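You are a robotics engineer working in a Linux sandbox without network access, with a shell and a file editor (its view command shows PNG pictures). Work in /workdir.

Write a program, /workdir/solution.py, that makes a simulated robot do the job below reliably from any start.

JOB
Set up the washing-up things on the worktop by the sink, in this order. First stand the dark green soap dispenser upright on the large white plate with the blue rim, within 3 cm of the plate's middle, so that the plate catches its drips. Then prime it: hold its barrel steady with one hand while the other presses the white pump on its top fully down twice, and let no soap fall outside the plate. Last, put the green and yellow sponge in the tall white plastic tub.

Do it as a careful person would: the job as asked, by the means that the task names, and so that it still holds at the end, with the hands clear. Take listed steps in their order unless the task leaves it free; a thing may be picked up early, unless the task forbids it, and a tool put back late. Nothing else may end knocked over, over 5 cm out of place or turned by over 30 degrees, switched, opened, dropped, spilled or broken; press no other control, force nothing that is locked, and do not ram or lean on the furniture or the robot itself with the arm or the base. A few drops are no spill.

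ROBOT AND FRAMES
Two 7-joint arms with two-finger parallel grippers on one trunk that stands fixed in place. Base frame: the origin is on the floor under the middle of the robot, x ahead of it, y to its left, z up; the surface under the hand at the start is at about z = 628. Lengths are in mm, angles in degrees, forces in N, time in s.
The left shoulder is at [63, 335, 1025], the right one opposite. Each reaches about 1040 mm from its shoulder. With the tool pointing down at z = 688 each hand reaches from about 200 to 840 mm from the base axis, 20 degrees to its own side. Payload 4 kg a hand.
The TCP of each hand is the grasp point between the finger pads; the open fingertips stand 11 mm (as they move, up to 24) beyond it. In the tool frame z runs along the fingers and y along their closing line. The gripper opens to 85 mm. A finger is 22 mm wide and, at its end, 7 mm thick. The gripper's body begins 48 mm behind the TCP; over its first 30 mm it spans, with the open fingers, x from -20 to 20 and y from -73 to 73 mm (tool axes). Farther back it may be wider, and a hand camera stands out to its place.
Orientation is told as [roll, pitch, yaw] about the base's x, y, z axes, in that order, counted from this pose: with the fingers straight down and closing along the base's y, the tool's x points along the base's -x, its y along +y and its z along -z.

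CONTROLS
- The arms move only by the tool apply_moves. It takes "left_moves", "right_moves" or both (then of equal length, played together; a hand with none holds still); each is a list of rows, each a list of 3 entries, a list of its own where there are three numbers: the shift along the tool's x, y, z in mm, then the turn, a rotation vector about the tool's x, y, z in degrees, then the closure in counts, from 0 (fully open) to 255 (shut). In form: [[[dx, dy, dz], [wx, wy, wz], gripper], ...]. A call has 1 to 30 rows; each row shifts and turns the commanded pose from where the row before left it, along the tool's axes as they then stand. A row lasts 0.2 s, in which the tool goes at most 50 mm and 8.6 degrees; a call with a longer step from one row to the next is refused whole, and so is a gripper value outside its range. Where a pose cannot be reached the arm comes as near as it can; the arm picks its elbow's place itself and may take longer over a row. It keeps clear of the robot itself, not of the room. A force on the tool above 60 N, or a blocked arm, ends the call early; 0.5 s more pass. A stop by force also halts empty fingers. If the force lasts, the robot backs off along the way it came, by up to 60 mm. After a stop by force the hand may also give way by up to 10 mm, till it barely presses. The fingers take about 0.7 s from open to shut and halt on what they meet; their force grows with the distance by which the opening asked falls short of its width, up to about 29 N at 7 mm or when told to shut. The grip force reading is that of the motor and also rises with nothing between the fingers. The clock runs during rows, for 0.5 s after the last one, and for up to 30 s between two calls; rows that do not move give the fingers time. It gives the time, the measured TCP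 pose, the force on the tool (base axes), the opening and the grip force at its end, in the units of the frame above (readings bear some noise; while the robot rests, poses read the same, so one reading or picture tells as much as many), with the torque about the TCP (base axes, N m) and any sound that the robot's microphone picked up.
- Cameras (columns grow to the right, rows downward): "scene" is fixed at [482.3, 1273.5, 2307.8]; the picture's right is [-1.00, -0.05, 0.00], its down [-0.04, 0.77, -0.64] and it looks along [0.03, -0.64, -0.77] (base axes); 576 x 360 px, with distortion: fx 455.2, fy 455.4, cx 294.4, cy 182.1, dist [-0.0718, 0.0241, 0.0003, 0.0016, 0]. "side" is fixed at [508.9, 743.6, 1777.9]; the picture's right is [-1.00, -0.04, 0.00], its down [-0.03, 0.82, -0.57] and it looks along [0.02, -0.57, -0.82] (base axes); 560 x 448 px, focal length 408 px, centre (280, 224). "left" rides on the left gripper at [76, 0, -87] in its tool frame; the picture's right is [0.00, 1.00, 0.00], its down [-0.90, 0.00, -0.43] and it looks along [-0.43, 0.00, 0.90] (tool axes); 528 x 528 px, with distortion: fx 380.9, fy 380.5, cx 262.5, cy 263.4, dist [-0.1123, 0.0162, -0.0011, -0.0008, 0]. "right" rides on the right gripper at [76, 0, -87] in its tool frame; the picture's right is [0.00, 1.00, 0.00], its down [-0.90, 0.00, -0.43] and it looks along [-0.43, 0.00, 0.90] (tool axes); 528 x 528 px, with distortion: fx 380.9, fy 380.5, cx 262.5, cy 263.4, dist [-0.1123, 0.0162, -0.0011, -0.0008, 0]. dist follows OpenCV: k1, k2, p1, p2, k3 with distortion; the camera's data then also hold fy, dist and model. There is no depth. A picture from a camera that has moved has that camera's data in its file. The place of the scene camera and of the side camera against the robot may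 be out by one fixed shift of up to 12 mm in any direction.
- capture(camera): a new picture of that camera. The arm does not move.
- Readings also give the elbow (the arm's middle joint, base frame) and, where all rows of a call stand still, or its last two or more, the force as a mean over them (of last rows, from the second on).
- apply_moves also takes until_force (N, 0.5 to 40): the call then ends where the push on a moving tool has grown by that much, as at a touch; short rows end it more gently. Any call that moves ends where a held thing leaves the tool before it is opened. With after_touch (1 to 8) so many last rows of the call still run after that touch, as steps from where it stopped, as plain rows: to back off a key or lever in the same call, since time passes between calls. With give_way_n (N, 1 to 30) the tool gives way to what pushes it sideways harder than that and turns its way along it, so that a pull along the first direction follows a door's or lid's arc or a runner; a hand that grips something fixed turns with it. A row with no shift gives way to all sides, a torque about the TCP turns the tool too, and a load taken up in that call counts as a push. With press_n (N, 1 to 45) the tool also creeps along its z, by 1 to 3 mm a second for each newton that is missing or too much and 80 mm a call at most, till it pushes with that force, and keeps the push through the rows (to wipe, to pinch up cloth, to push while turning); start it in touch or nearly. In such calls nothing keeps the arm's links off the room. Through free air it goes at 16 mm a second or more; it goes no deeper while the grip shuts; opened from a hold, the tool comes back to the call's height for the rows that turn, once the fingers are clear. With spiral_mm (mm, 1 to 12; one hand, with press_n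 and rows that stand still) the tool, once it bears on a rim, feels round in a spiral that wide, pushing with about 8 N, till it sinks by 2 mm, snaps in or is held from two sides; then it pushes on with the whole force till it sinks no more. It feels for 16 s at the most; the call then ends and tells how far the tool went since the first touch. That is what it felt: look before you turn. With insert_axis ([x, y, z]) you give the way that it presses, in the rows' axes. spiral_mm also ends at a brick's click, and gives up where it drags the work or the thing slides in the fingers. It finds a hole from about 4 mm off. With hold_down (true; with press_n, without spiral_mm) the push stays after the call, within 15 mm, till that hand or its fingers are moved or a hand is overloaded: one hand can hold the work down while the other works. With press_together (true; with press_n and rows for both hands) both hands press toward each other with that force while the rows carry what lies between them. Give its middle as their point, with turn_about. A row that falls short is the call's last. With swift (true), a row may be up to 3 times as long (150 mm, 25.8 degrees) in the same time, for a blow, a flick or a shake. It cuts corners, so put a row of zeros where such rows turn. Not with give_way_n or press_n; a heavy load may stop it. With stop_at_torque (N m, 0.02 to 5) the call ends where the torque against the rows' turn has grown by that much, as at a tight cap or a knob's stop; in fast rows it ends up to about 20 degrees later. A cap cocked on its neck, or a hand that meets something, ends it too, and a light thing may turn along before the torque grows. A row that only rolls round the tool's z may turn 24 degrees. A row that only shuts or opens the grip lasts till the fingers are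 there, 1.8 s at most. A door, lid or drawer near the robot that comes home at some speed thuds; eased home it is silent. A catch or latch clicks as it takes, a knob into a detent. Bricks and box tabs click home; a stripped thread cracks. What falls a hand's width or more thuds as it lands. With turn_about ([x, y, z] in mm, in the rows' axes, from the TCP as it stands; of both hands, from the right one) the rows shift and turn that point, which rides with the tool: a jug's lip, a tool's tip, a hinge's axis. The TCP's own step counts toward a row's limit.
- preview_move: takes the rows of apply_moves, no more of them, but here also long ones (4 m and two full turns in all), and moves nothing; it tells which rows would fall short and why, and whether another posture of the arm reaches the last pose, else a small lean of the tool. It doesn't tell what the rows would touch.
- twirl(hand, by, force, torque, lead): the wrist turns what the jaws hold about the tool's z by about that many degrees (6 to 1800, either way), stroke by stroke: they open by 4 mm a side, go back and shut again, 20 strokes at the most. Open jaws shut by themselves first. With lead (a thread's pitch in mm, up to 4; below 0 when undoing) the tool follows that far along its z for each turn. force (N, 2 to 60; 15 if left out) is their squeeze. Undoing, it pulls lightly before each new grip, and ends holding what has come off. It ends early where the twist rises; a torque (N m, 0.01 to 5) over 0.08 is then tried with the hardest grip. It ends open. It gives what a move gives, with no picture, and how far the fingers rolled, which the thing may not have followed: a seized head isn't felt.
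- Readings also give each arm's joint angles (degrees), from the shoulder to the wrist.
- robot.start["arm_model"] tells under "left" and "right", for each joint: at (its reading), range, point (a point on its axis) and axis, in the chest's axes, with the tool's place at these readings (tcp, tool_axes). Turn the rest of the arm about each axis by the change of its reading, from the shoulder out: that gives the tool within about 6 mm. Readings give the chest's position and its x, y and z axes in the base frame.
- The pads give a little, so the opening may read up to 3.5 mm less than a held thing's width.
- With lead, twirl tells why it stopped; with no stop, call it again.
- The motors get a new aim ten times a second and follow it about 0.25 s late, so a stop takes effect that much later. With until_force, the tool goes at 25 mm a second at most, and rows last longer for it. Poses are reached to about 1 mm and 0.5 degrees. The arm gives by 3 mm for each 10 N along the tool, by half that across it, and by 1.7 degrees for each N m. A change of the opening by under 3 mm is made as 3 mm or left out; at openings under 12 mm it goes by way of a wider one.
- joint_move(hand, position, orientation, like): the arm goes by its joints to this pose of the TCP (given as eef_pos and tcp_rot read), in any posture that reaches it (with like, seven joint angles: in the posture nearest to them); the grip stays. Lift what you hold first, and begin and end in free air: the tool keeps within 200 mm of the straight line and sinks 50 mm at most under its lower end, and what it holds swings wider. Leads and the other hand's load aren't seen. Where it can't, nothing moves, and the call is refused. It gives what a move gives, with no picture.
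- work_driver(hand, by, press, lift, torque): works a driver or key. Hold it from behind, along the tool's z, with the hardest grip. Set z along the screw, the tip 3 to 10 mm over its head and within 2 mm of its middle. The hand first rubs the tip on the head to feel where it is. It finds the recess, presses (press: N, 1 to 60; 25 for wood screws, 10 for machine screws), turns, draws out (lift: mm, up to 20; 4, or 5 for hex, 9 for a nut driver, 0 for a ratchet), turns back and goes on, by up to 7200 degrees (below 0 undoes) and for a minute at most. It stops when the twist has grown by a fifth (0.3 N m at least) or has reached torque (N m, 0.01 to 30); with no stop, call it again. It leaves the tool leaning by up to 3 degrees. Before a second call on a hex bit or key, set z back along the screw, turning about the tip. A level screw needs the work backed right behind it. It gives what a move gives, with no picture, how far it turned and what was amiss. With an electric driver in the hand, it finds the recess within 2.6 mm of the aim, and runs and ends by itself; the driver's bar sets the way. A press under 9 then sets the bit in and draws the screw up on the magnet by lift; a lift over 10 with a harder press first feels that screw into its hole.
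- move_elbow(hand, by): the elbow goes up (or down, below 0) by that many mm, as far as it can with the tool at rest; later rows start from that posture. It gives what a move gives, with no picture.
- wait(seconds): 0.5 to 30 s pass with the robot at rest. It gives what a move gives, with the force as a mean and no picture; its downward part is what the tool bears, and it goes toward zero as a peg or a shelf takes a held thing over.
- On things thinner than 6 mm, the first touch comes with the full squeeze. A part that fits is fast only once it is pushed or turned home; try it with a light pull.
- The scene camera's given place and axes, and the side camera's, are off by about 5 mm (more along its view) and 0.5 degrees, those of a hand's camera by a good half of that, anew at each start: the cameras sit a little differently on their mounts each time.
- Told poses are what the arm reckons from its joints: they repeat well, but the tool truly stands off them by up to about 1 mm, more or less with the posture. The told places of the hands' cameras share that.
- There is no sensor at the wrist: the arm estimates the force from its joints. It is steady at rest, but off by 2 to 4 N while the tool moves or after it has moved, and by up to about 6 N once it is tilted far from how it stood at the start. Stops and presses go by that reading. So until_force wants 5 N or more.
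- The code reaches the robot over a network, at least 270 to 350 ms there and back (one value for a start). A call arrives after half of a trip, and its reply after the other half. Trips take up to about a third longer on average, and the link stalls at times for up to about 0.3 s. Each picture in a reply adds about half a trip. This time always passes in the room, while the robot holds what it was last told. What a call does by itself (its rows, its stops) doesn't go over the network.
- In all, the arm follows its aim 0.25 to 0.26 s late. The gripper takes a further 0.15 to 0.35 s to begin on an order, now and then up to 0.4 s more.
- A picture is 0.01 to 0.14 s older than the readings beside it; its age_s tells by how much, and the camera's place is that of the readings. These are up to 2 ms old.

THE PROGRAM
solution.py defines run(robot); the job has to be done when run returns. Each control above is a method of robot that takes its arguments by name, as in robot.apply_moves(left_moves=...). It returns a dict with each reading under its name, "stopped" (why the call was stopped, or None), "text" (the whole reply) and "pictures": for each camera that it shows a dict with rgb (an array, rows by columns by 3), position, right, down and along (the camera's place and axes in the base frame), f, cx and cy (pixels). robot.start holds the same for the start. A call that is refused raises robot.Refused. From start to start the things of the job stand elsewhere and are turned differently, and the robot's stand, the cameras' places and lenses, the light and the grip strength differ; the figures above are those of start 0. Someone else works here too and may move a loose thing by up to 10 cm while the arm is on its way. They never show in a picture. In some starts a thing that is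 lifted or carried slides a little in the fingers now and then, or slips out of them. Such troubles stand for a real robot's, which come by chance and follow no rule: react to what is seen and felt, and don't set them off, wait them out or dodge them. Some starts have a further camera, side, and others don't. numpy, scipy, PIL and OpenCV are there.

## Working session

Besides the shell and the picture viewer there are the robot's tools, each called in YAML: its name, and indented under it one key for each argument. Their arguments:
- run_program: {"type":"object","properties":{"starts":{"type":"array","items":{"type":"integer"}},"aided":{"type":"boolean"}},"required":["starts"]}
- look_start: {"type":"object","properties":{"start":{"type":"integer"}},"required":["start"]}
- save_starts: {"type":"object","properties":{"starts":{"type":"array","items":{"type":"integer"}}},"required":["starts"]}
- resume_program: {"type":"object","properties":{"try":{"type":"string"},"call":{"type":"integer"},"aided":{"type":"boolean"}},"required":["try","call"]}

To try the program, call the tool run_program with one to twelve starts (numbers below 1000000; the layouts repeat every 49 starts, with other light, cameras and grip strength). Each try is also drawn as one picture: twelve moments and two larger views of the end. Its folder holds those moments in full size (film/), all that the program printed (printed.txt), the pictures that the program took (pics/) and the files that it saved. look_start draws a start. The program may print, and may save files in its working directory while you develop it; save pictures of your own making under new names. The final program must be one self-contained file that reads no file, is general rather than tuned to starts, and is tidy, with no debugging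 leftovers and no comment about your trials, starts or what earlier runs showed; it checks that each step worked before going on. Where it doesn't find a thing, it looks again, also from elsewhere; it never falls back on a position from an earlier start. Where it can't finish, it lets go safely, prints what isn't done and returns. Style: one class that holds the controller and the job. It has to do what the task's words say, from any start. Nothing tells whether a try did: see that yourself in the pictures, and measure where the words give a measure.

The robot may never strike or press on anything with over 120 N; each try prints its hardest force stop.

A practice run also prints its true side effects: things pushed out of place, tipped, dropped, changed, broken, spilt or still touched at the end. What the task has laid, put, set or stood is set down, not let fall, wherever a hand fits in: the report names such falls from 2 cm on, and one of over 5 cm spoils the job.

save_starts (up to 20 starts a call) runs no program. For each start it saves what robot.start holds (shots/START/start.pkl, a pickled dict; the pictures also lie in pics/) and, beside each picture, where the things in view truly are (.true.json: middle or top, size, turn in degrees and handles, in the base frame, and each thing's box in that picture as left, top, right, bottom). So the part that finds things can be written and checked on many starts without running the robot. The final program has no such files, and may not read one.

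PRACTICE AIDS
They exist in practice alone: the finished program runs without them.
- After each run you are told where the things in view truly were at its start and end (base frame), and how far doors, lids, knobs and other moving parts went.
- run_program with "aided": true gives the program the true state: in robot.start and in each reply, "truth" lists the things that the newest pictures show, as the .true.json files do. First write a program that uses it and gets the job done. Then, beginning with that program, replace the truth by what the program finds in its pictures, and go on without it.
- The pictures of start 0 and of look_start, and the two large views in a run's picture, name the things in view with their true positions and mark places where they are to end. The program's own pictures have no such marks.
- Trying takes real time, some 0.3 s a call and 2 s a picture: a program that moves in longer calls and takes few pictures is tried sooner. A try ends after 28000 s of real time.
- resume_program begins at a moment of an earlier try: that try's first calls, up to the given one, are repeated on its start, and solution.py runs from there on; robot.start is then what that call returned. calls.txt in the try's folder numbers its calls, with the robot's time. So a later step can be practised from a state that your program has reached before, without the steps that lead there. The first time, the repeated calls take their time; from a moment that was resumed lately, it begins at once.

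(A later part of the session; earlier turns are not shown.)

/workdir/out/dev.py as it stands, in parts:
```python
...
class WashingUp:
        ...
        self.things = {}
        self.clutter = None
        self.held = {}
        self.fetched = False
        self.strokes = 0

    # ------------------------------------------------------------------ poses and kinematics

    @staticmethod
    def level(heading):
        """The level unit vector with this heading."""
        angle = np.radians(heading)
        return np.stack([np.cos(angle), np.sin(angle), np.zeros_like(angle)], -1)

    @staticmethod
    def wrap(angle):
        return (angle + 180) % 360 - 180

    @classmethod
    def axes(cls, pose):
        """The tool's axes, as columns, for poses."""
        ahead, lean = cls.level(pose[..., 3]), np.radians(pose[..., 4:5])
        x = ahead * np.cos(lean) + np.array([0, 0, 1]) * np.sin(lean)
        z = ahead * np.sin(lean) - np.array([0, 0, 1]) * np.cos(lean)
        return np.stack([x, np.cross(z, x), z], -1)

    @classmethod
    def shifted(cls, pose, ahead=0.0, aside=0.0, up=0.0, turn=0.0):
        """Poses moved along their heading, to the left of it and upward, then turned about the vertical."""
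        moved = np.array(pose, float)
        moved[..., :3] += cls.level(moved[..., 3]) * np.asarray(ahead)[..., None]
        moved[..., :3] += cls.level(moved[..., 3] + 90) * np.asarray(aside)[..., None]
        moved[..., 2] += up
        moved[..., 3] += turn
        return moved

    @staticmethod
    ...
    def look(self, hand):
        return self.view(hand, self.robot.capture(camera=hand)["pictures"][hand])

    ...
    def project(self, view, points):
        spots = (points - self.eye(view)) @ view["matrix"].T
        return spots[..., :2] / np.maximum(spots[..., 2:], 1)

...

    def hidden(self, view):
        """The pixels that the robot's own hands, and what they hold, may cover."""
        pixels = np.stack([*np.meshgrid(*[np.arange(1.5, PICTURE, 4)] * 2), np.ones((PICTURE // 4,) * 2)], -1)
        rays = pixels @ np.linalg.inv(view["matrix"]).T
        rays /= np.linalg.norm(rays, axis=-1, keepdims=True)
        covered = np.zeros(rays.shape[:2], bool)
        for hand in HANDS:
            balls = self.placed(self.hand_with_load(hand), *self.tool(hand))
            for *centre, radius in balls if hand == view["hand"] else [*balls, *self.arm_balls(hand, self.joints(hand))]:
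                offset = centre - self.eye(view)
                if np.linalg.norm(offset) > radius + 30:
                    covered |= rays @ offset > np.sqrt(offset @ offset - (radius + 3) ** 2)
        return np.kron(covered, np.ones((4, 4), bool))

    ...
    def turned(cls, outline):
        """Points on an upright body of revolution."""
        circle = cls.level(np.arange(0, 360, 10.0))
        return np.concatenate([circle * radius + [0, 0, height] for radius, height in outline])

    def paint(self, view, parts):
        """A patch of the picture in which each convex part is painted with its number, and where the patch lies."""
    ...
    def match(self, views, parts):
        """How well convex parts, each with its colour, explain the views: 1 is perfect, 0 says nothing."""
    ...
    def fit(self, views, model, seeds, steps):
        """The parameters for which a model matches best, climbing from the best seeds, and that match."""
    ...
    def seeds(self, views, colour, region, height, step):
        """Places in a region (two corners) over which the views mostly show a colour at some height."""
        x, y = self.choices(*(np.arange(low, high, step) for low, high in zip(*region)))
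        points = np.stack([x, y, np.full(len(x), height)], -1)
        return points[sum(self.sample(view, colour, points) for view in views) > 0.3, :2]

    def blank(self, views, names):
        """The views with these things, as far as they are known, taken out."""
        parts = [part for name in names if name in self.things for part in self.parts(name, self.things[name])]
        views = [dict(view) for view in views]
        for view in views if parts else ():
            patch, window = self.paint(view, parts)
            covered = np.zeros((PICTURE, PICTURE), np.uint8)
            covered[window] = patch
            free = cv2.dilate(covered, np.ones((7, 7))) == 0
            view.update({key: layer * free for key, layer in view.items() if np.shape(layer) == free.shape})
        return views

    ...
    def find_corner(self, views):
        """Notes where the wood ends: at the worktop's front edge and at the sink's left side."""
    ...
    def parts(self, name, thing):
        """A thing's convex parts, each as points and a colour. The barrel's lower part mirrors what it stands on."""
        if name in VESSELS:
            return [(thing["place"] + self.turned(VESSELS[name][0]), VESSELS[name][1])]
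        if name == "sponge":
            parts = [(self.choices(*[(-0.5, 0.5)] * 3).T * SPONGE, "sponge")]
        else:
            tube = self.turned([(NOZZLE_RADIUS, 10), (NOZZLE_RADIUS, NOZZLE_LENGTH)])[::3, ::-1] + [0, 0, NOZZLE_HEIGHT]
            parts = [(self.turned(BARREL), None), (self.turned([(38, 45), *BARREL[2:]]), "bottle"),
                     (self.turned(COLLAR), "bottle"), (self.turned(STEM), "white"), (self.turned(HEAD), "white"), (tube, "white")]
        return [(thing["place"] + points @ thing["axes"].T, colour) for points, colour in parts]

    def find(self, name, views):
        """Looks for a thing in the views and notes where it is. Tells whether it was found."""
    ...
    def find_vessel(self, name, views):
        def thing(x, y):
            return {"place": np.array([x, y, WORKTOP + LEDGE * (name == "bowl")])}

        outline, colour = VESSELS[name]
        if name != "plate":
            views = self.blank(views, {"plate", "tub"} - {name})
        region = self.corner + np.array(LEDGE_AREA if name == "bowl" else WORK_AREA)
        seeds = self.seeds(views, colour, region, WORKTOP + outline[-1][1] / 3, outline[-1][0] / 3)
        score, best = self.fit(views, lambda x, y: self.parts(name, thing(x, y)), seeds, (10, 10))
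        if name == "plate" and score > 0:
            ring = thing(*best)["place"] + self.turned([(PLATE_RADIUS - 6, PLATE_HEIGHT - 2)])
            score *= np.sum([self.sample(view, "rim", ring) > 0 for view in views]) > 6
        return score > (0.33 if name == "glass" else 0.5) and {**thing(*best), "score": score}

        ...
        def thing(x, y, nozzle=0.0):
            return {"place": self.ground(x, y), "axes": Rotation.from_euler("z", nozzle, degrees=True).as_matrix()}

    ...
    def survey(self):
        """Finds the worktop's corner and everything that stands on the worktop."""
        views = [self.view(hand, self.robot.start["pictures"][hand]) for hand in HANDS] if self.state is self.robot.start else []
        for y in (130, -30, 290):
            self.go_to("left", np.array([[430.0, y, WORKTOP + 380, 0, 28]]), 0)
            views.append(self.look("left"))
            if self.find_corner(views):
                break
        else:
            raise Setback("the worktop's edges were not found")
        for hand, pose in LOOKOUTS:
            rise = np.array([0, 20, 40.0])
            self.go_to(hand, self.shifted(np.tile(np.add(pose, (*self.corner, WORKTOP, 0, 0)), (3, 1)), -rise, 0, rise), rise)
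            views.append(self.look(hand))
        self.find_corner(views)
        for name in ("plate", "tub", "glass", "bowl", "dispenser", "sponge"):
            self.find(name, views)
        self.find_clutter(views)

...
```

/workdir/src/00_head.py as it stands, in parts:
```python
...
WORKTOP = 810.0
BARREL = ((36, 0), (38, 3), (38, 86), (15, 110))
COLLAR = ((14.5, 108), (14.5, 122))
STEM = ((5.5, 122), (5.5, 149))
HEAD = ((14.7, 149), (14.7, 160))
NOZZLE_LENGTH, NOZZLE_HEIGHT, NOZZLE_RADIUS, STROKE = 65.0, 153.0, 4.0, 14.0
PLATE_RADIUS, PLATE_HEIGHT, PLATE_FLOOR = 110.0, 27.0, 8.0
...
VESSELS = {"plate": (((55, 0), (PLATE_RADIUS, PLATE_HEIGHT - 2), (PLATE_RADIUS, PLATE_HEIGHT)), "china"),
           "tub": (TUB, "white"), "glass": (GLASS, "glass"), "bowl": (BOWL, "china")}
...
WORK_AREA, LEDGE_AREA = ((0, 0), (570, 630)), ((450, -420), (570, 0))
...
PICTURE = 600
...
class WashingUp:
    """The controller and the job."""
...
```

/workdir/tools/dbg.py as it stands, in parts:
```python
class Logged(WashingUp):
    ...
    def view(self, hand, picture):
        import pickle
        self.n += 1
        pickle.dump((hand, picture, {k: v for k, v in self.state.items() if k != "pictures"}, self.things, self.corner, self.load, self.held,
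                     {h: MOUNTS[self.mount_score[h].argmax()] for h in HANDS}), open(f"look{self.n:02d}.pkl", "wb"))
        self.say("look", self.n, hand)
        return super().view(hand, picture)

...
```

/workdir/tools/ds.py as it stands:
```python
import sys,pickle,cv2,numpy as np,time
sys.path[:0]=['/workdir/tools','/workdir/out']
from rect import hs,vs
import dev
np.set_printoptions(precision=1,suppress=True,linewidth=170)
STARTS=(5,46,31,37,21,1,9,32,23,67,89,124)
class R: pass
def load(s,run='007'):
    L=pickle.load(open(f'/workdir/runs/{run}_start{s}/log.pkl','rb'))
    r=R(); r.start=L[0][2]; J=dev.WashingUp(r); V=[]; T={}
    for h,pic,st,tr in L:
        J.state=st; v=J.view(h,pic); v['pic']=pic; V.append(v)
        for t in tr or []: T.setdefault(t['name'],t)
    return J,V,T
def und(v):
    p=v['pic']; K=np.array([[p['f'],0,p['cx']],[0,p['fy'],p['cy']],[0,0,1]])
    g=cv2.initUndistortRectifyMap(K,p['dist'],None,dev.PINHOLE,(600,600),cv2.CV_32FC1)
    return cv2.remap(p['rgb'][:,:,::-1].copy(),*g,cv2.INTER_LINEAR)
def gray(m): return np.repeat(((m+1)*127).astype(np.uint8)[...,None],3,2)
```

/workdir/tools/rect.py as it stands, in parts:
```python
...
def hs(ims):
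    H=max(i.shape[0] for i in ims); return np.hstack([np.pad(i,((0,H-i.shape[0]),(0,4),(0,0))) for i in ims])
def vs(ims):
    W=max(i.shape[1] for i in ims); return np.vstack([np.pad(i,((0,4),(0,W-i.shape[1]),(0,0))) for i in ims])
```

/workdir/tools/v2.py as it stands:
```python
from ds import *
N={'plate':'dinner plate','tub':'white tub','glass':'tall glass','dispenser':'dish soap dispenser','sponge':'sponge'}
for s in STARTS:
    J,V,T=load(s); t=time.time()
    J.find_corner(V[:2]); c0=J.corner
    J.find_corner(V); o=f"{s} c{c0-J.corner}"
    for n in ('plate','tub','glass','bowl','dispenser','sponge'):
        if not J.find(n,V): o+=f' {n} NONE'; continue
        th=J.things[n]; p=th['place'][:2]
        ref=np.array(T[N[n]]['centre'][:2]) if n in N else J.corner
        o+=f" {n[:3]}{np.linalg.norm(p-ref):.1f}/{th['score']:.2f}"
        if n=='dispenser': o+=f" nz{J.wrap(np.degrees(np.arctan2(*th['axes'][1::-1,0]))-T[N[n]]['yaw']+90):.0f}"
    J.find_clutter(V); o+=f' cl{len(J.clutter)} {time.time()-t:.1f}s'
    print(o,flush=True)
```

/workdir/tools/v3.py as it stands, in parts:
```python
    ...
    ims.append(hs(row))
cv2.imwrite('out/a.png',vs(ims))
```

```bash
cd /workdir && cat runs/008_start2/trace.txt | cut -c1-190; echo; tail -8 runs/008_start5/trace.txt | cut -c1-190; echo; tail -14 runs/008_start21/trace.txt | cut -c1-190
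```

```text
look 1 left
look 2 right
4.5 survey/go_to/travel l [ 419.8  181.3 1158.9 -119.8   -7.2] F [1.5, -1.8, 0.0] g 85.2 0.0 q [  9   6 -22  80  10  87  89]  
9.0 survey/go_to/travel l [ 426.9  156.5 1171.2  -58.8    6.7] F [1.0, -0.2, -0.8] g 85.2 0.1 q [ 16   3 -21  84  15  80  22]  
13.3 survey/go_to/travel l [ 430.1  130.2 1190.1   -0.1   27.8] F [0.9, 0.0, 0.2] g 85.2 0.0 q [ 40  -2  -1  88  18  72 -43]  
look 3 left
17.7 survey/go_to/travel l [ 422.7  362.2 1190.1   -0.1   27.9] F [1.4, -1.2, 0.1] g 85.2 0.0 q [ -6 -13   2  98  -4  68   9]  
look 4 left
21.8 survey/go_to/travel l [ 476.   316.  1130.2   10.7   35.1] F [1.5, -0.1, 0.1] g 85.2 0.0 q [ 17  -7   0 108  27  53 -38]  
25.2 survey/go_to/travel l [ 492.9  141.7 1099.7    0.1   50.1] F [2.6, -0.2, -0.2] g 85.2 0.0 q [ 31   0 -12 118  60  38 -85]  
look 5 left
29.4 survey/go_to/travel r [ 425.2 -606.9 1106.9 -120.5    7.4] F [-0.5, 0.1, 0.2] g 85.2 0.1 q [-27   4   7  95   7  59 -91]  
32.8 survey/go_to/travel r [ 544.8 -516.1 1092.8  -58.9   37.6] F [-1.4, -0.1, -0.8] g 85.2 0.1 q [-22   1  -2 118   6  11 -57]  
36.4 survey/go_to/travel r [ 552.4 -358.1 1039.2   -0.    64.1] F [-0.9, 0.1, 2.1] g 85.2 0.0 q [ -5   7   3 142  14 -33  -8]  
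look 6 right
40.8 survey/go_to/travel r [ 543.2 -137.7 1040.1    9.9   64.3] F [-1.4, -0.8, 0.2] g 85.2 0.1 q [ 34  11  -1 136 -40 -36  24]  
look 7 right
  find plate True [479.9 199.4 810. ] 0.95 
  find tub True [685.7 220.7 810. ] 0.9 
  find glass True [232.4  51.3 810. ] 0.35 
  find bowl True [ 768.5 -330.   814. ] 0.81 
  find dispenser True [ 783.6 -209.   814. ] 0.72 (87, array([0., 0., 1.]))
  find sponge True [290.  118.5 826. ] 0.87 (91, array([0., 0., 1.]))
46.2 look_at/go_to/travel l [ 446.3  239.1 1108.    -0.1   35.6] F [1.7, -1.9, 0.2] g 85.2 0.1 q [ 28  -8  -3 114  31  50 -43]  
49.5 look_at/go_to/travel l [ 377.1  232.7 1132.4  -17.6   25.2] F [2.0, -1.4, 0.4] g 85.2 0.1 q [ 17 -16   1 109   0  62   1]  
look 8 left
  find plate True [479.7 200.1 810. ] 0.96 
51.7 stand_dispenser/grip_barrel/set_gap r [ 543.3 -138.2 1040.     9.8   64.2] F [-1.1, -0.2, -1.0] g 85.2 0.0 q [ 34  11  -1 136 -40 -36  24]  
53.7 stand_dispenser/grip_barrel/travel r [537.6 -99.4 947.6  10.9  57. ] F [-1.1, 0.1, 1.1] g 85.2 0.1 q [ 39  25  -2 134 -45 -40  23]  
55.2 stand_dispenser/grip_barrel/travel r [ 599.1 -137.7  924.     3.5   59.8] F [-1.5, 0.7, -0.6] g 85.2 0.1 q [ 35  34   0 128 -46 -46  24]  
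57.1 stand_dispenser/grip_barrel/travel r [ 709.4 -189.8  877.5  -14.8   69.9] F [-1.8, -0.9, 0.6] g 85.2 0.0 q [ 31  52   1 111 -51 -58  14]  
look 9 right
  find dispenser True [ 789.3 -211.2  814. ] 0.68 (95, array([0., 0., 1.]))
60.8 stand_dispenser/grip_barrel/slide r [ 787.2 -210.9  878.7  -15.2   69.9] F [-2.9, 0.4, 1.7] g 85.2 0.0 q [ 26  55   4  98 -50 -48  19]  
63.0 grip_barrel/take_hold/set_gap r [ 786.7 -210.6  878.8  -15.2   69.9] F [-3.1, 0.1, 1.9] g 72.8 43.8 q [ 26  55   4  98 -50 -48  19]  
64.4 run/stand_dispenser/slide r [ 784.4 -209.8  888.   -15.2   69.7] F [-4.7, 0.2, -8.9] g 72.8 44.4 q [ 26  54   4  99 -51 -48  20]  
71.7 stand_dispenser/carry/slide r [482.4 197.1 926.   74.8  70. ] F [-1.0, -2.5, -5.2] g 72.8 44.2 q [ 19  49 -24 111  44 -41  -3]  
look 10 left
  find plate True [479.9 199.7 810. ] 0.88 
73.8 run/stand_dispenser/slide r [479.4 198.6 910.8  75.3  70.1] F [-2.7, -1.4, -3.8] g 72.8 44.3 q [ 20  51 -23 110  44 -43  -1]  
77.5 run/stand_dispenser/slide r [478.7 198.7 882.7  74.7  70.1] F [-1.2, -2.0, -1.4] g 72.8 43.9 q [ 21  54 -22 111  42 -46   2] stopped in row 15 (right hand): the force on the tool change
79.0 stand_dispenser/let_go/set_gap r [478.7 198.7 882.9  74.8  70.1] F [-1.2, -2.1, 0.0] g 84.8 0.0 q [ 21  54 -22 111  42 -46   2]  
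81.3 run/stand_dispenser/slide r [459.2 125.6 884.9  74.5  70.1] F [-2.7, -2.4, 0.1] g 84.8 0.1 q [ 13  52 -21 122  46 -52   5]  
82.4 look_at/go_to/travel l [ 387.   230.  1132.9  -17.6   25.1] F [1.1, -1.5, 0.5] g 85.2 0.1 q [ 17 -14   1 108   0  61   1]  
look 11 left
  find plate False [479.9 199.7 810. ] 0.88 

  find plate True [569.8 433.6 810. ] 0.94 
47.2 stand_dispenser/grip_barrel/set_gap r [ 589.    14.9 1039.8   10.    64. ] F [0.0, -1.1, 1.8] g 85.3 0.0 q [ 49  25   0 112 -69 -37  45]  
50.3 stand_dispenser/grip_barrel/travel r [ 769.8 -262.5  892.3  -25.1   86.7] F [0.8, 1.0, 2.0] g 85.3 0.1 q [ 25  64   0  98 -52 -76  14]  
look 9 right
  find dispenser True [ 840.4 -296.2  814. ] 0.67 (68, array([0., 0., 1.]))
53.7 stand_dispenser/grip_barrel/slide r [ 838.8 -294.8  891.7  -25.1   87.2] F [-1.1, 1.3, -1.4] g 85.3 0.2 q [ 20  67   3  87 -48 -67  17]  
55.9 grip_barrel/take_hold/set_gap r [ 838.9 -294.5  892.5  -25.    87.2] F [-1.2, 0.5, -0.6] g 72.4 31.5 q [ 20  67   3  87 -48 -67  17]  
57.2 run/stand_dispenser/slide r [ 835.9 -293.8  896.7  -25.    86.3] F [-3.0, 0.5, -11.4] g 72.4 31.8 q [ 20  66   3  88 -49 -66  18]  

  find plate True [754.9 409.2 810. ] 0.94 
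  find tub True [803.8 179.3 810. ] 0.75 
  find glass True [698.7 170.4 810. ] 0.44 
  find bowl True [ 818.4 -279.3  814. ] 0.81 
  find dispenser True [832.3 -95.  814. ] 0.54 (-45, array([-0.,  0.,  1.]))
  find sponge True [485.5 371.5 826. ] 0.76 (85, array([0., 0., 1.]))
46.2 look_at/go_to/travel l [ 608.6  327.5 1113.8   12.3   36.8] F [1.3, 0.4, -3.7] g 85.2 0.1 q [  1  10 -10  94  28  46 -36]  
49.1 look_at/go_to/travel l [ 646.7  397.7 1132.7    6.2   24.9] F [0.4, -0.4, -4.4] g 85.2 0.3 q [-7 20  0 71  0 64  0]  
look 8 left
  find plate True [754.2 409.2 810. ] 0.95 
51.2 stand_dispenser/grip_barrel/set_gap r [ 588.2  -88.1 1040.1   10.    64.1] F [1.6, 0.7, 0.5] g 85.2 0.2 q [ 37  18   0 125 -48 -34  30]  
55.0 stand_dispenser/grip_barrel/travel r [ 759.8 -121.6  881.9   19.8   80.1] F [0.5, 0.6, 1.7] g 85.2 0.0 q [ 14  59  -1 109   6 -68  -1]  
look 9 right
  find dispenser True [849.4 -90.  814. ] 0.66 (64, array([0., 0., 1.]))
```

View /workdir/runs/008_start2/film.png

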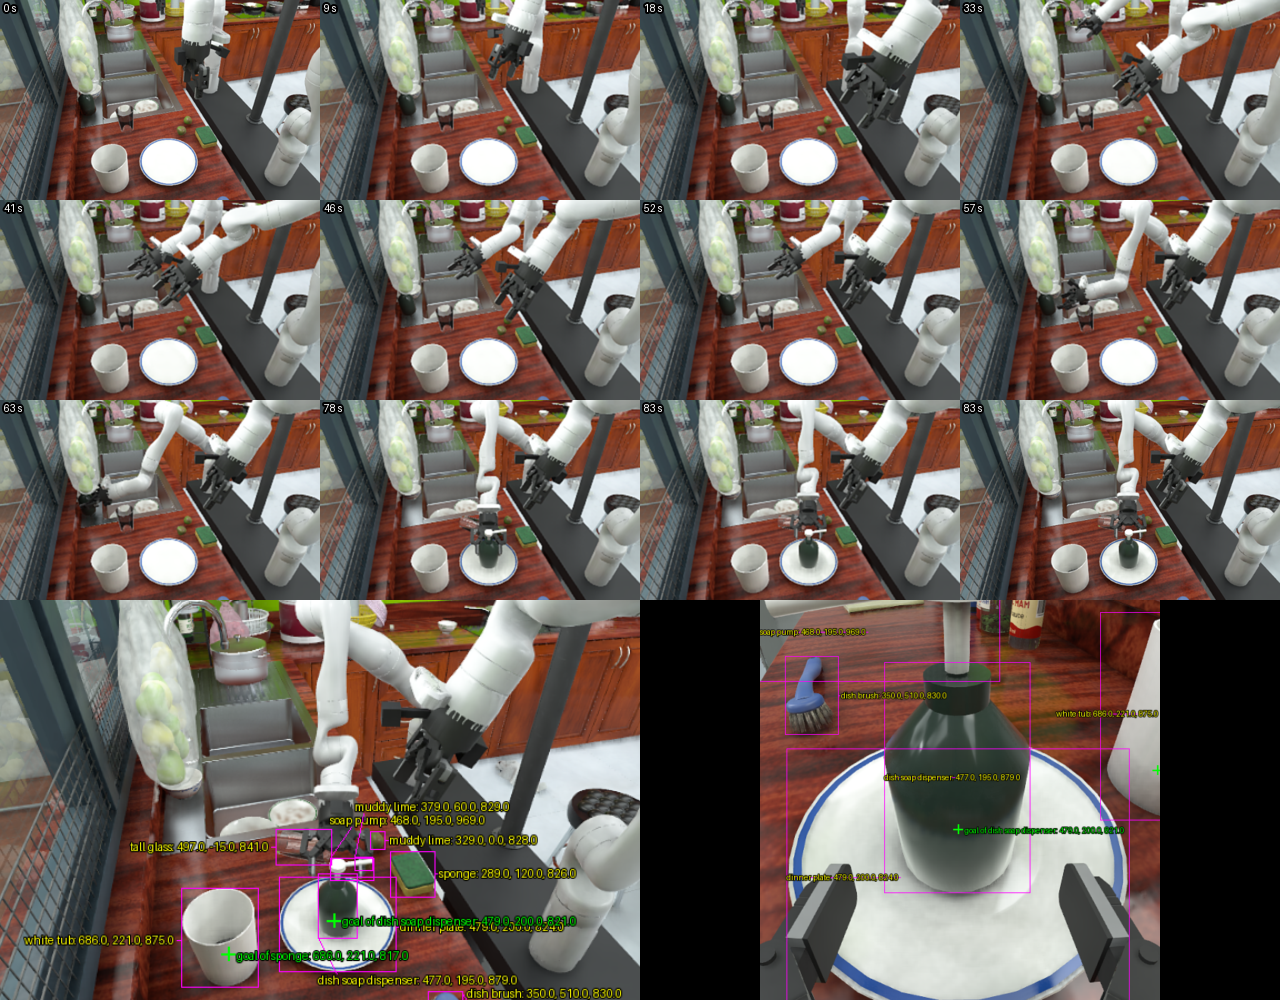

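```bash
cd /workdir && grep -E " right t (1[5-9]|2[0-9]|3[0-9]|4[0-9])\." runs/006_start2/printed.txt | cut -c1-105; grep -n "19.8" -A12 runs/006_start2/calls.txt | head -5; tail -4 runs/008_start5/calls.txt | cut -c1-400; ls runs/008_start5/film
```

```text
go right t 17.1 [783.0, -209.4, 882.2] [0.9, 80.2, -179.0] F [-2.3, -0.1, 0.0] gap 85.2 0.0 q [18.5, 59.1
grip255 right t 19.8 [783.7, -209.4, 883.3] [0.8, 80.3, -179.1] F [-2.5, -0.8, 0.6] gap 72.8 44.5 q [18.4
go right t 22.3 [782.6, -208.8, 891.0] [-1.0, 80.0, 178.8] F [-2.6, 0.2, -4.9] gap 72.8 44.1 q [18.7, 57.
wait right t 24.8 [782.5, -208.8, 891.0] [-1.1, 80.0, 178.7] F [-3.4, 0.2, -6.2] gap 72.8 44.3 q [18.7, 5
go right t 27.8 [590.5, -209.3, 896.2] [-0.7, 79.9, -170.6] F [-1.4, -0.7, -3.2] gap 72.8 44.4 q [18.6, 5
go right t 30.9 [585.0, -209.2, 938.5] [0.7, 80.1, -167.8] F [-1.3, 0.2, -3.8] gap 72.8 44.2 q [-27.5, 79
go right t 36.9 [477.9, 199.3, 1030.4] [0.0, 80.0, -128.0] F [-1.3, -0.8, -2.5] gap 72.8 44.6 q [6.2, 76.
go right t 40.5 [479.7, 200.2, 905.7] [0.0, 80.0, -127.9] F [-2.8, -3.3, -3.4] gap 72.8 44.1 q [7.4, 91.2
wait right t 42.9 [479.6, 200.2, 905.6] [0.0, 80.0, -127.9] F [-2.8, -3.3, -3.3] gap 72.8 44.4 q [7.4, 91
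go right t 46.4 [479.6, 200.5, 887.1] [0.8, 80.3, -127.1] F [-1.6, -2.4, -2.4] gap 72.8 43.9 q [7.5, 93.8
grip0 right t 48.5 [479.6, 200.6, 887.2] [0.9, 80.2, -127.1] F [-0.9, -1.6, -0.1] gap 84.8 0.0 q [7.5, 93
7:7 19.8 s apply_moves
8-8 20.1 s capture
9-9 22.3 s apply_moves
10-10 22.7 s capture
11-11 24.8 s wait
20 50.6 s capture
21 53.7 s apply_moves
22 55.9 s apply_moves
23 57.2 s apply_moves
00_0s.png
01_8s.png
02_16s.png
03_16s.png
04_24s.png
05_29s.png
06_37s.png
07_45s.png
08_50s.png
09_50s.png
10_56s.png
11_57s.png
```

View /workdir/runs/008_start5/film.png

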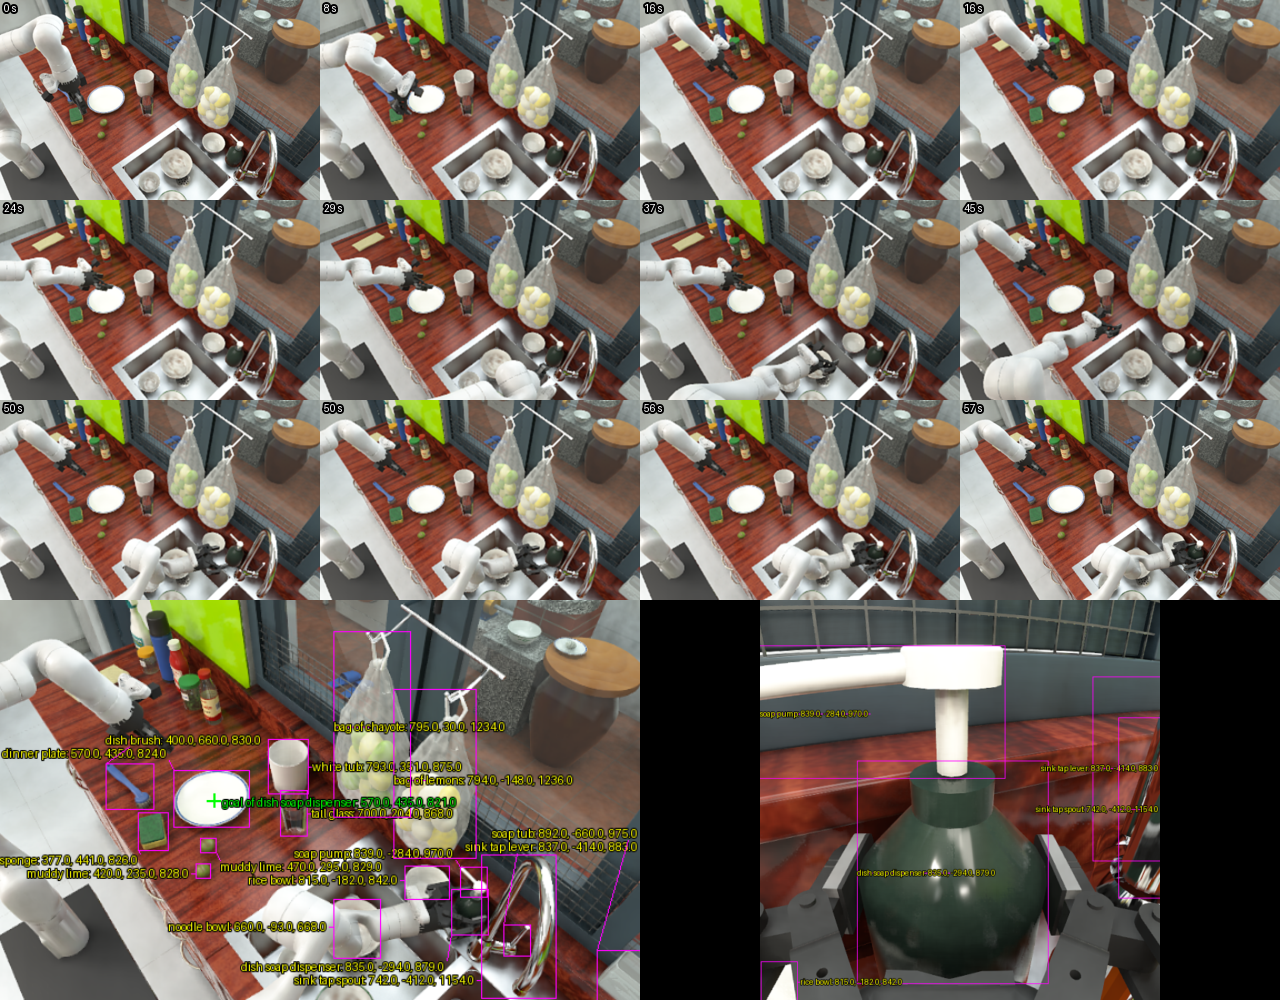

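```bash
cd /workdir && cat >> tools/ds.py <<'EOF'
import glob
def replay(run,upto=None):
    """job and views of a logged run; J.at(n) restores what the job knew at look n"""
    fs=sorted(glob.glob(f'/workdir/runs/{run}/look*.pkl'))[:upto]; D=[pickle.load(open(f,'rb')) for f in fs]
    r=R(); r.start=D[0][2]; J=dev.WashingUp(r); V={}
    def at(n):
        h,pic,st,things,corner,load,held,m=D[n-1]; J.state=st; J.things=dict(things); J.corner=corner; J.load=load; J.held=held
    for n,d in enumerate(D,1):
        at(n); V[n]=J.view(d[0],d[1]); V[n]['pic']=d[1]
    J.at=at
    return J,V
def overlay(J,v,parts,sc=1,g=.65,base=None):
    im=und(v) if base is None else gray(v[base]); im=cv2.resize(im,None,fx=sc,fy=sc,interpolation=cv2.INTER_CUBIC)
    if base is None: im=(255*(im/255.)**g).astype(np.uint8)
    for pts,c in parts:
        cv2.polylines(im,[cv2.convexHull((((J.project(v,pts)+.5)*sc-.5)*8).round().astype(np.int32))],True,(0,200,255),1,cv2.LINE_AA,3)
    return im
from scipy.spatial.transform import Rotation
def disp(x,y,z,yaw): return {'place':np.array([x,y,z],float),'axes':Rotation.from_euler('z',yaw-90,degrees=True).as_matrix()}
EOF
cat > tools/v4.py <<'EOF'
from ds import *
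ims=[];ims2=[]
for s,t in ((2,(783,-209,814,178)),(5,(838,-295,814,170)),(21,(832,-96,814,151))):
    J,V=replay(f'008_start{s}'); P=J.parts('dispenser',disp(*t))
    ims.append(overlay(J,V[9],P,2)[0:900,300:900]); ims2.append(overlay(J,V[9],P,1,base='bottle')[:450,150:450]); ims2.append(overlay(J,V[9],P,1,base='white')[:450,150:450])
cv2.imwrite('out/a.png',vs([hs(ims),hs(ims2)]))
J,V=replay('008_start2'); J.at(8); W=J.blank([V[k] for k in range(1,8)],['plate','tub']); P=J.parts('glass',{'place':np.array([609,-31,810.])})
print(J.match(W,P),[round(J.match([w],P),2) for w in W])
sd=J.seeds(W,'glass',J.corner+np.array(dev.WORK_AREA),850,14); print(len(sd),sorted([(round(J.match(W,J.parts('glass',{'place':np.array([*p,810.])})),2),*p.round()) for p in sd])[::-1][:8])
EOF
python tools/v4.py
```

```text
0.2912871137491666 [0.17, 0.0, 0.38, 0.25, 0.2, 0.0, 0.36]
256 [(0.27, np.float64(603.0), np.float64(-27.0)), (0.22, np.float64(407.0), np.float64(281.0)), (0.21, np.float64(253.0), np.float64(225.0)), (0.2, np.float64(253.0), np.float64(71.0)), (0.2, np.float64(253.0), np.float64(57.0)), (0.2, np.float64(253.0), np.float64(43.0)), (0.19, np.float64(379.0), np.float64(71.0)), (0.19, np.float64(253.0), np.float64(197.0))]
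```

View /workdir/out/a.png

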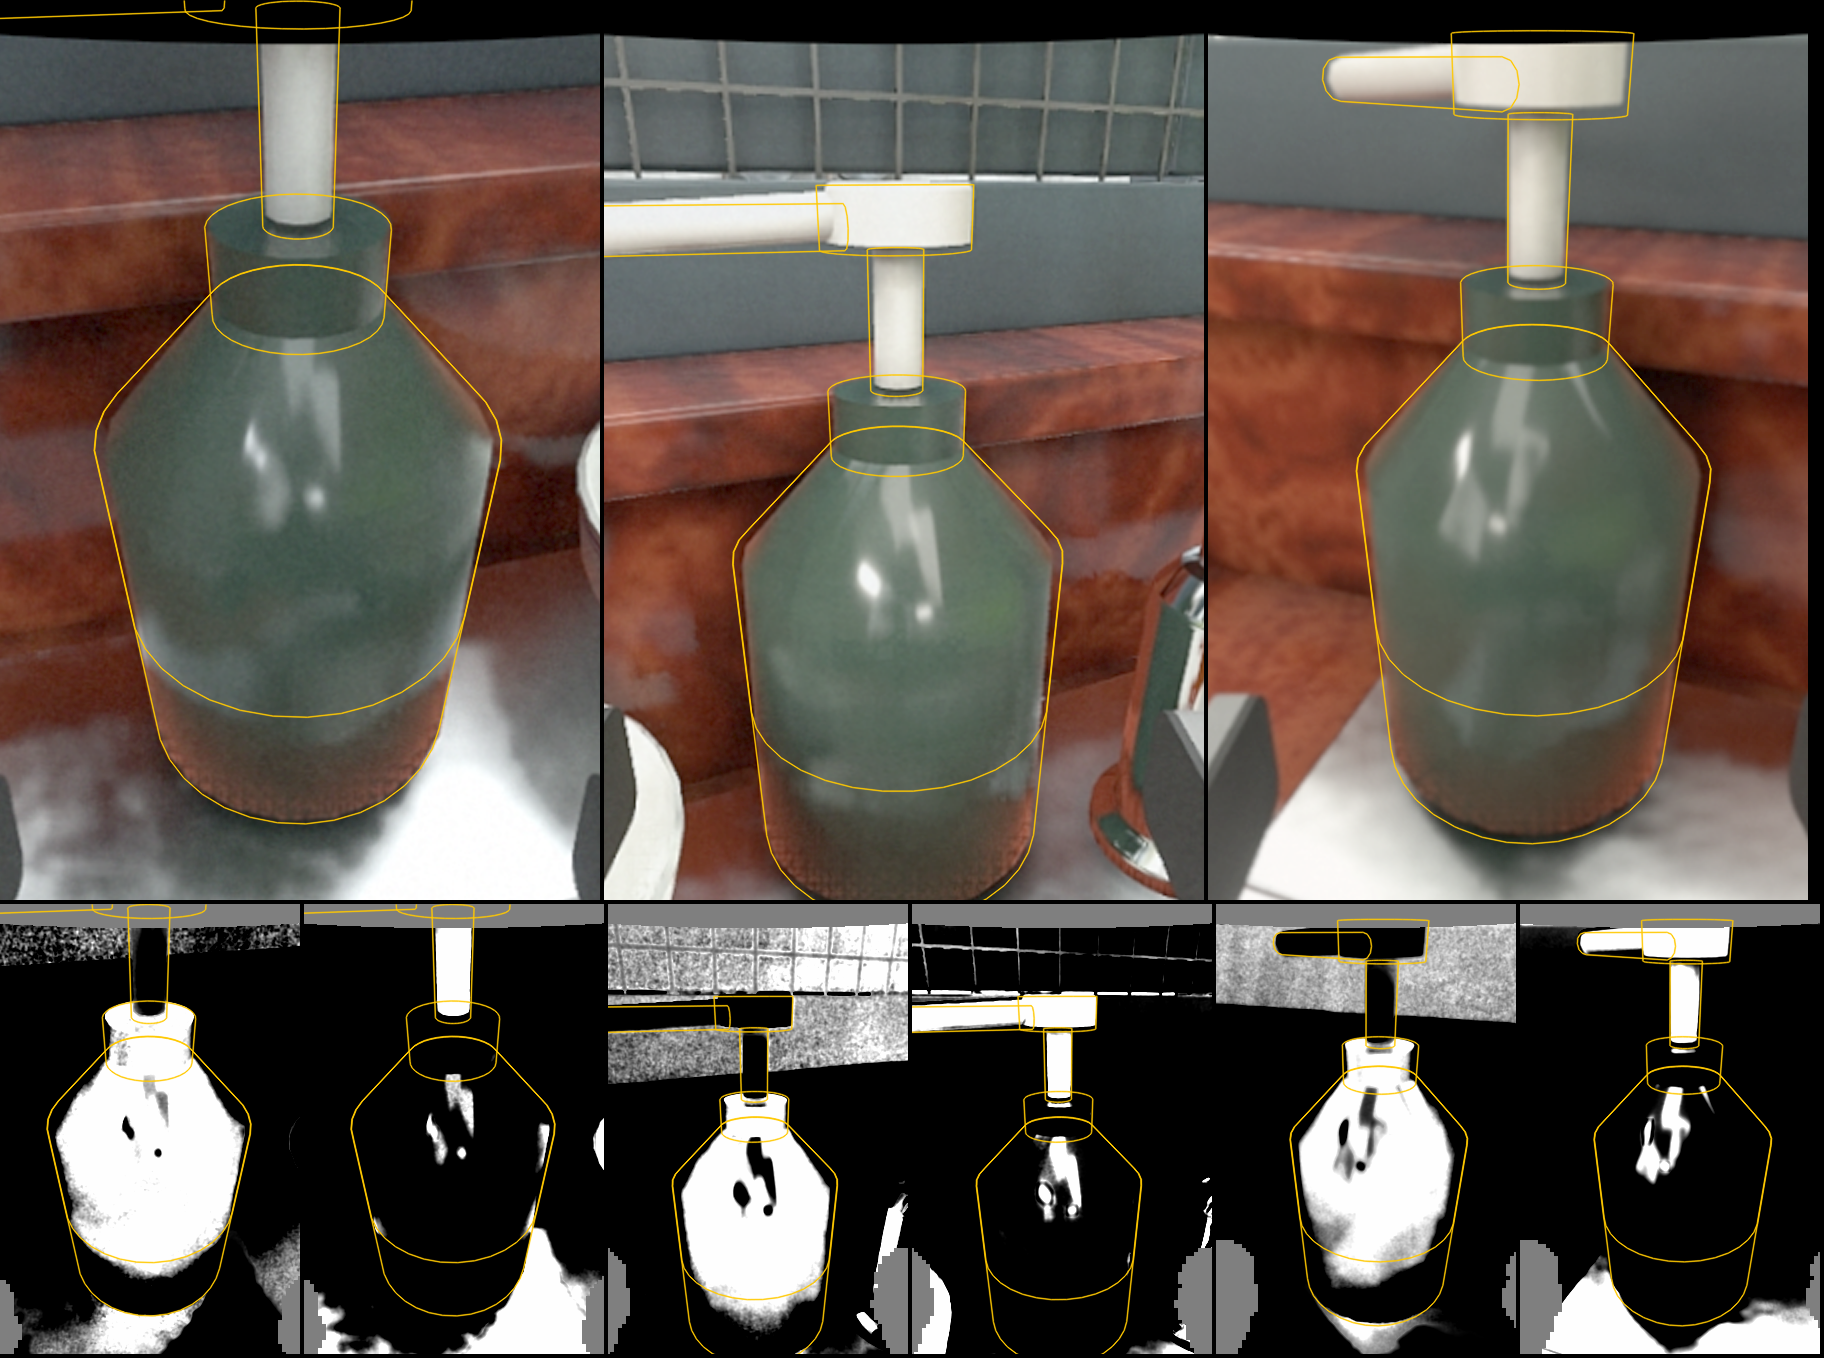

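```bash
cd /workdir && python - <<'EOF'
p='/workdir/src/00_head.py'; s=open(p).read()
s=s.replace("STEM = ((5.5, 122), (5.5, 149))","STEM = ((5, 123), (5, 149))").replace("HEAD = ((14.7, 149), (14.7, 160))","HEAD = ((14.4, 149.5), (14.4, 160))").replace("COLLAR = ((14.5, 108), (14.5, 122))","COLLAR = ((13.8, 108), (13.8, 122))")
s=s.replace("65.0, 153.0, 4.0, 14.0","65.0, 153.5, 4.2, 14.0")
open(p,'w').write(s)
p='/workdir/src/45_find.py'; s=open(p).read()
s=s.replace('''        """A thing's convex parts, each as points and a colour. The barrel's lower part mirrors what it stands on."""
        if name in VESSELS:
            return [(thing["place"] + self.turned(VESSELS[name][0]), VESSELS[name][1])]
        if name == "sponge":
''','''        """A thing's convex parts, each as points and a colour.

        The glass's middle, and the barrel's edges and lower part, take on the colour of what is around them.
        """
        if name in VESSELS:
            parts = [(self.turned(VESSELS[name][0]), VESSELS[name][1])]
            parts += [(self.turned([(18, 12), (29, 112)]), None)] * (name == "glass")
        elif name == "sponge":
''').replace("(self.turned([(38, 45), *BARREL[2:]]), \"bottle\")","(self.turned([(34, 55), (34, 85), (12, 110)]), \"bottle\")")
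s=s.replace('''points @ thing["axes"].T, colour)''','''points @ thing.get("axes", np.eye(3)).T, colour)''')
s=s.replace('''        if name != "plate":
            views = self.blank(views, {"plate", "tub"} - {name})
''','''        views = self.blank(views, {"plate", "dispenser", *(("tub", "sponge") if name == "glass" else ())} - {name})
        if name == "glass":
            views = [self.masked(view, self.over_wood(view)) for view in views]
''').replace('''score > (0.33 if name == "glass" else 0.5)''','''score > 0.5''')
open(p,'w').write(s)
p='/workdir/src/40_see.py'; s=open(p).read()
a=s.index("    def blank(self")
s=s[:a]+'''    @staticmethod
    def masked(view, keep):
        return {key: layer * keep if np.shape(layer) == keep.shape else layer for key, layer in view.items()}

    def blank(self, views, names):
        """The views with these things, as far as they are known, taken out."""
        parts = [part for name in names if name in self.things for part in self.parts(name, self.things[name])]
        views = list(views)
        for index, view in enumerate(views if parts else ()):
            patch, window = self.paint(view, parts)
            covered = np.zeros((PICTURE, PICTURE), np.uint8)
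            covered[window] = patch
            views[index] = self.masked(view, cv2.dilate(covered, np.ones((7, 7))) == 0)
        return views

    def over_wood(self, view):
        """The pixels that have the wooden part of the worktop, or its upstand, behind them."""
        eye, rays = self.eye(view), self.rays(view, 1)
        spots = eye[:2] + rays[..., :2] * (eye[2] - WORKTOP) / np.maximum(-rays[..., 2:], 1e-3) - self.corner
        return np.all((spots > 4) & (spots < (720, WORK_AREA[1][1] + 50)), -1)
'''
s=s.replace('''    def hidden(self, view):
        """The pixels that the robot's own hands, and what they hold, may cover."""
        pixels = np.stack([*np.meshgrid(*[np.arange(1.5, PICTURE, 4)] * 2), np.ones((PICTURE // 4,) * 2)], -1)
        rays = pixels @ np.linalg.inv(view["matrix"]).T
        rays /= np.linalg.norm(rays, axis=-1, keepdims=True)
''','''    @staticmethod
    def rays(view, step):
        """The directions in which squares of step by step pixels look."""
        pixels = np.broadcast_arrays(*np.meshgrid(*[np.arange((step - 1) / 2, PICTURE, step)] * 2), 1)
        rays = np.stack(pixels, -1) @ np.linalg.inv(view["matrix"]).T
        return rays / np.linalg.norm(rays, axis=-1, keepdims=True)

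    def hidden(self, view):
        """The pixels that the robot's own hands, and what they hold, may cover."""
        rays = self.rays(view, 4)
''')
open(p,'w').write(s)
p='/workdir/src/50_job.py'; s=open(p).read()
s=s.replace('''("plate", "tub", "glass", "bowl", "dispenser", "sponge")''','''("plate", "dispenser", "tub", "sponge", "glass", "bowl")''')
open(p,'w').write(s)
EOF
sed -i "s/('plate','tub','glass','bowl','dispenser','sponge')/('plate','dispenser','tub','sponge','glass','bowl')/; s/J.find_corner(V\[:2\]); c0=J.corner/c0=0/" tools/v2.py
cat > tools/v5.py <<'EOF'
from ds import *
def second(J,V):
    # best rival of the glass
    J2=dev.WashingUp.__new__(dev.WashingUp); J2.__dict__=dict(J.__dict__); J2.things=dict(J.things)
    W=[J.masked(v,J.over_wood(v)) for v in J.blank(V,J.things)]
    sd=J.seeds(W,'glass',J.corner+np.array(dev.WORK_AREA),850,14)
    return J.fit(W,lambda x,y:J.parts('glass',{'place':np.array([x,y,810.])}),sd,(10,10))
for s,t in ((2,(783,-209)),(5,(838,-295)),(21,(832,-96))):
    J,V=replay(f'008_start{s}'); J.at(8); W=[V[k] for k in range(1,8)]
    print(J.find('glass',W),J.things['glass'],second(J,W))
    J.find('dispenser',W); print(J.things['dispenser']['place'][:2]-t,J.things['dispenser']['score'])
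    J.find('dispenser',[V[9]]); print(J.things['dispenser']['place'][:2]-t,J.things['dispenser']['score'])
    if s==2:
        J.at(11); print(J.find('plate',[V[11]]),J.things['plate'],J.find('dispenser',[V[11]]),J.things['dispenser'])
        cv2.imwrite('out/a.png',hs([overlay(J,V[11],J.parts('dispenser',J.things['dispenser'])+J.parts('plate',J.things['plate']),base=b) for b in (None,'china','bottle')]))
for s in STARTS:
    J,V,T=load(s); J.find_corner(V)
    for n in ('plate','dispenser','tub','sponge','glass'): J.find(n,V)
    print(s,round(second(J,V)[0],2),end='; ')
EOF
tools/build.sh "" out/dev.py; python tools/v2.py | cut -c1-230; python tools/v5.py
```

```text
5 c[-300.  -54.] pla0.6/0.96 dis1.0/0.74 nz-0 tub0.2/0.92 spo1.4/0.85 gla0.7/0.56 bow567.7/0.83 cl8 1.7s
46 c[-250.  145.] pla2.1/0.92 dis1.0/0.76 nz-1 tub1.0/0.75 spo2.1/0.82 glass NONE bow567.9/0.82 cl8 1.7s
31 c[-300.   95.] pla0.9/0.96 dis1.9/0.81 nz-0 tub0.8/0.79 spo1.0/0.87 gla2.8/0.54 bow568.5/0.83 cl7 1.9s
37 c[-298.   47.] pla3.7/0.94 dis3.1/0.79 nz0 tub4.9/0.83 spo2.5/0.82 glass NONE bow568.5/0.80 cl6 2.0s
21 c[-299.   47.] pla1.1/0.95 dis2.3/0.53 nz-54 tub1.3/0.73 spo0.1/0.85 gla1.3/0.52 bow569.1/0.82 cl4 2.1s
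1 c[-251.   96.] pla0.7/0.95 dis1.2/0.74 nz1 tub0.6/0.86 spo1.6/0.90 gla1.1/0.53 bow567.3/0.85 cl7 2.0s
9 c[-301.  145.] pla1.8/0.95 dis1.6/0.73 nz3 tub1.1/0.90 spo2.5/0.83 gla0.8/0.54 bow567.1/0.82 cl7 1.8s
32 c[-253.   96.] pla0.6/0.94 dis1.0/0.78 nz1 tub1.8/0.86 spo1.4/0.86 gla2.6/0.51 bow566.2/0.83 cl5 1.8s
23 c[-252.   45.] pla0.8/0.94 dis5.3/0.65 nz-0 tub1.3/0.88 spo0.7/0.85 gla1.1/0.53 bow564.5/0.80 cl4 1.8s
67 c[-253.  196.] pla0.9/0.92 dis0.5/0.71 nz1 tub2.2/0.88 spo3.0/0.85 gla3.1/0.51 bow567.9/0.84 cl8 1.8s
89 c[-204.   46.] pla2.0/0.94 dis1.5/0.69 nz2 tub1.0/0.88 spo1.8/0.85 gla1.9/0.55 bow609.8/0.79 cl23 2.2s
124 c[-251.   47.] pla0.9/0.93 dis1.9/0.76 nz1 tub1.5/0.85 spo1.0/0.86 gla1.8/0.53 bow566.3/0.81 cl6 1.9s
True {'place': array([605.8, -29.3, 810. ]), 'score': 0.5108786051974346} (0.26121425783299146, array([325.5,  -4. ]))
[-0.5 -0.3] 0.7675732655081986
[ 2.  -0.7] 0.6718500542543179
False {'place': array([479.9, 199.7, 810. ]), 'score': np.float64(0.8752143400712954)} False {'place': array([479.3, 201.6, 817.9]), 'axes': array([[-1. , -0.1, -0. ],
       [ 0.1, -1. , -0. ],
       [-0. , -0. ,  1. ]])}
True {'place': array([700. , 204.7, 810. ]), 'score': 0.5476403381775748} (0.24501392287873708, array([868.1, 297.4]))
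[-1.5  1. ] 0.6796667636633912
[ 1.4 -1. ] 0.6584261305638619
False {'place': array([698.7, 170.4, 810. ]), 'score': 0.43603507021101057} (0.26340450187474973, array([874.2, 131.8]))
[-0.4  1. ] 0.5811260411167097
[18.6  6.5] 0.6257709590218945
5 0.25; 46 0.49; 31 0.42; 37 0.49; 21 0.25; 1 0.2; 9 0.21; 32 0.23; 23 0.23; 67 0.27; 89 0.39; 124 0.22; 
```

View /workdir/out/a.png

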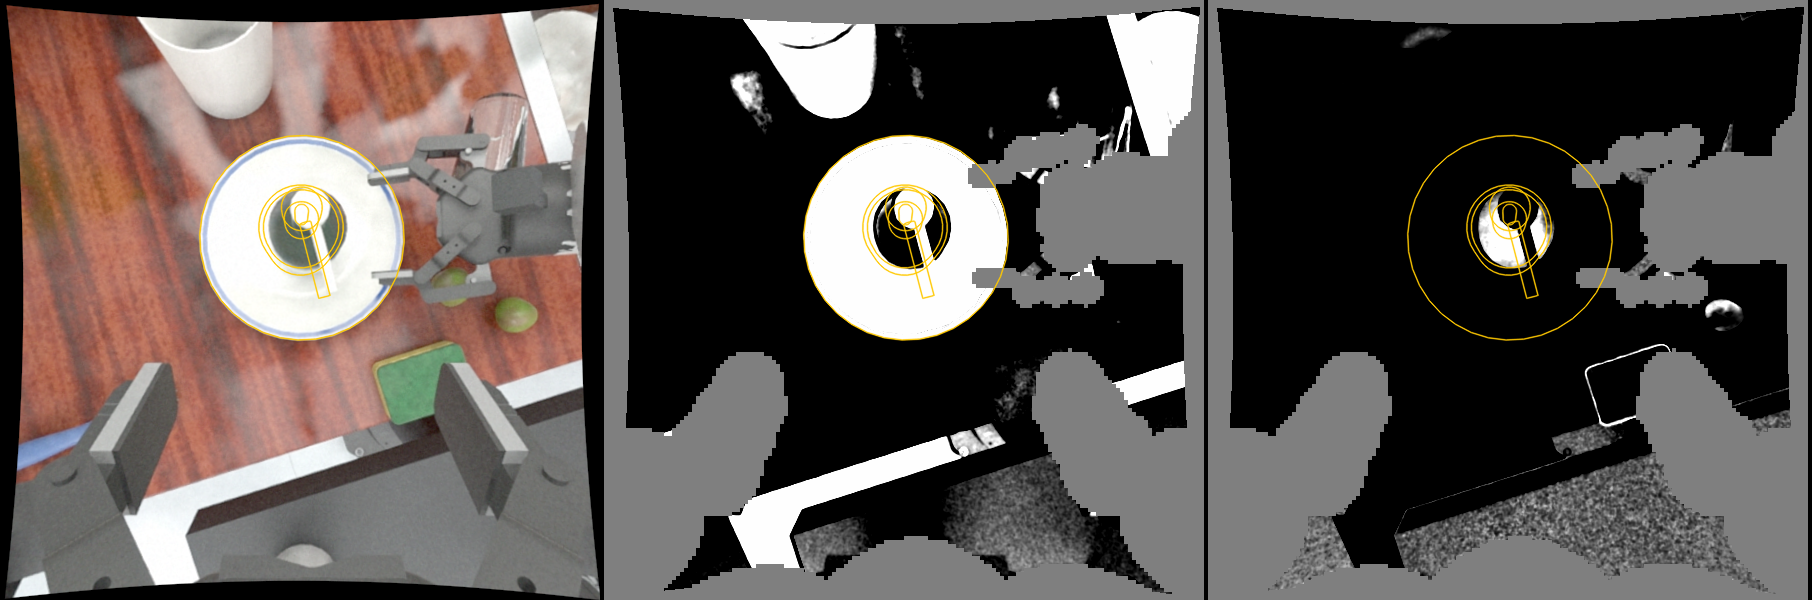

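```bash
cd /workdir && cat > tools/v6.py <<'EOF'
from ds import *
J,V=replay('008_start2'); J.at(11)
print(J.match([V[11]],J.parts('dispenser',disp(477,195,818,-92))))
th=lambda x,y,n:disp(x,y,818,n+90)
print(J.fit([V[11]],lambda *g:J.parts('dispenser',th(*g)),[(477,195,n) for n in range(0,360,6)],(2,2,6)))
sd=J.seeds([V[11]],'bottle',J.corner+np.array([(0,-420),(570,630)]),895,14); print(len(sd))
print(J.fit([V[11]],lambda x,y:J.parts('dispenser',th(x,y,0))[:-1],sd,(8,8)))
J,V,T=load(89)
cv2.imwrite('out/a.png',cv2.resize(vs([hs([und(V[k]) for k in (0,1,2,5)]),hs([gray(V[k]['wood']) for k in (0,1,2,5)])]),None,fx=.7,fy=.7))
EOF
python tools/v6.py
```

```text
0.32948384106085826
(0.40116463121796614, array([478. , 195.6, 340.5]))
14
(0.34761439791289994, array([472. , 197.5]))
```

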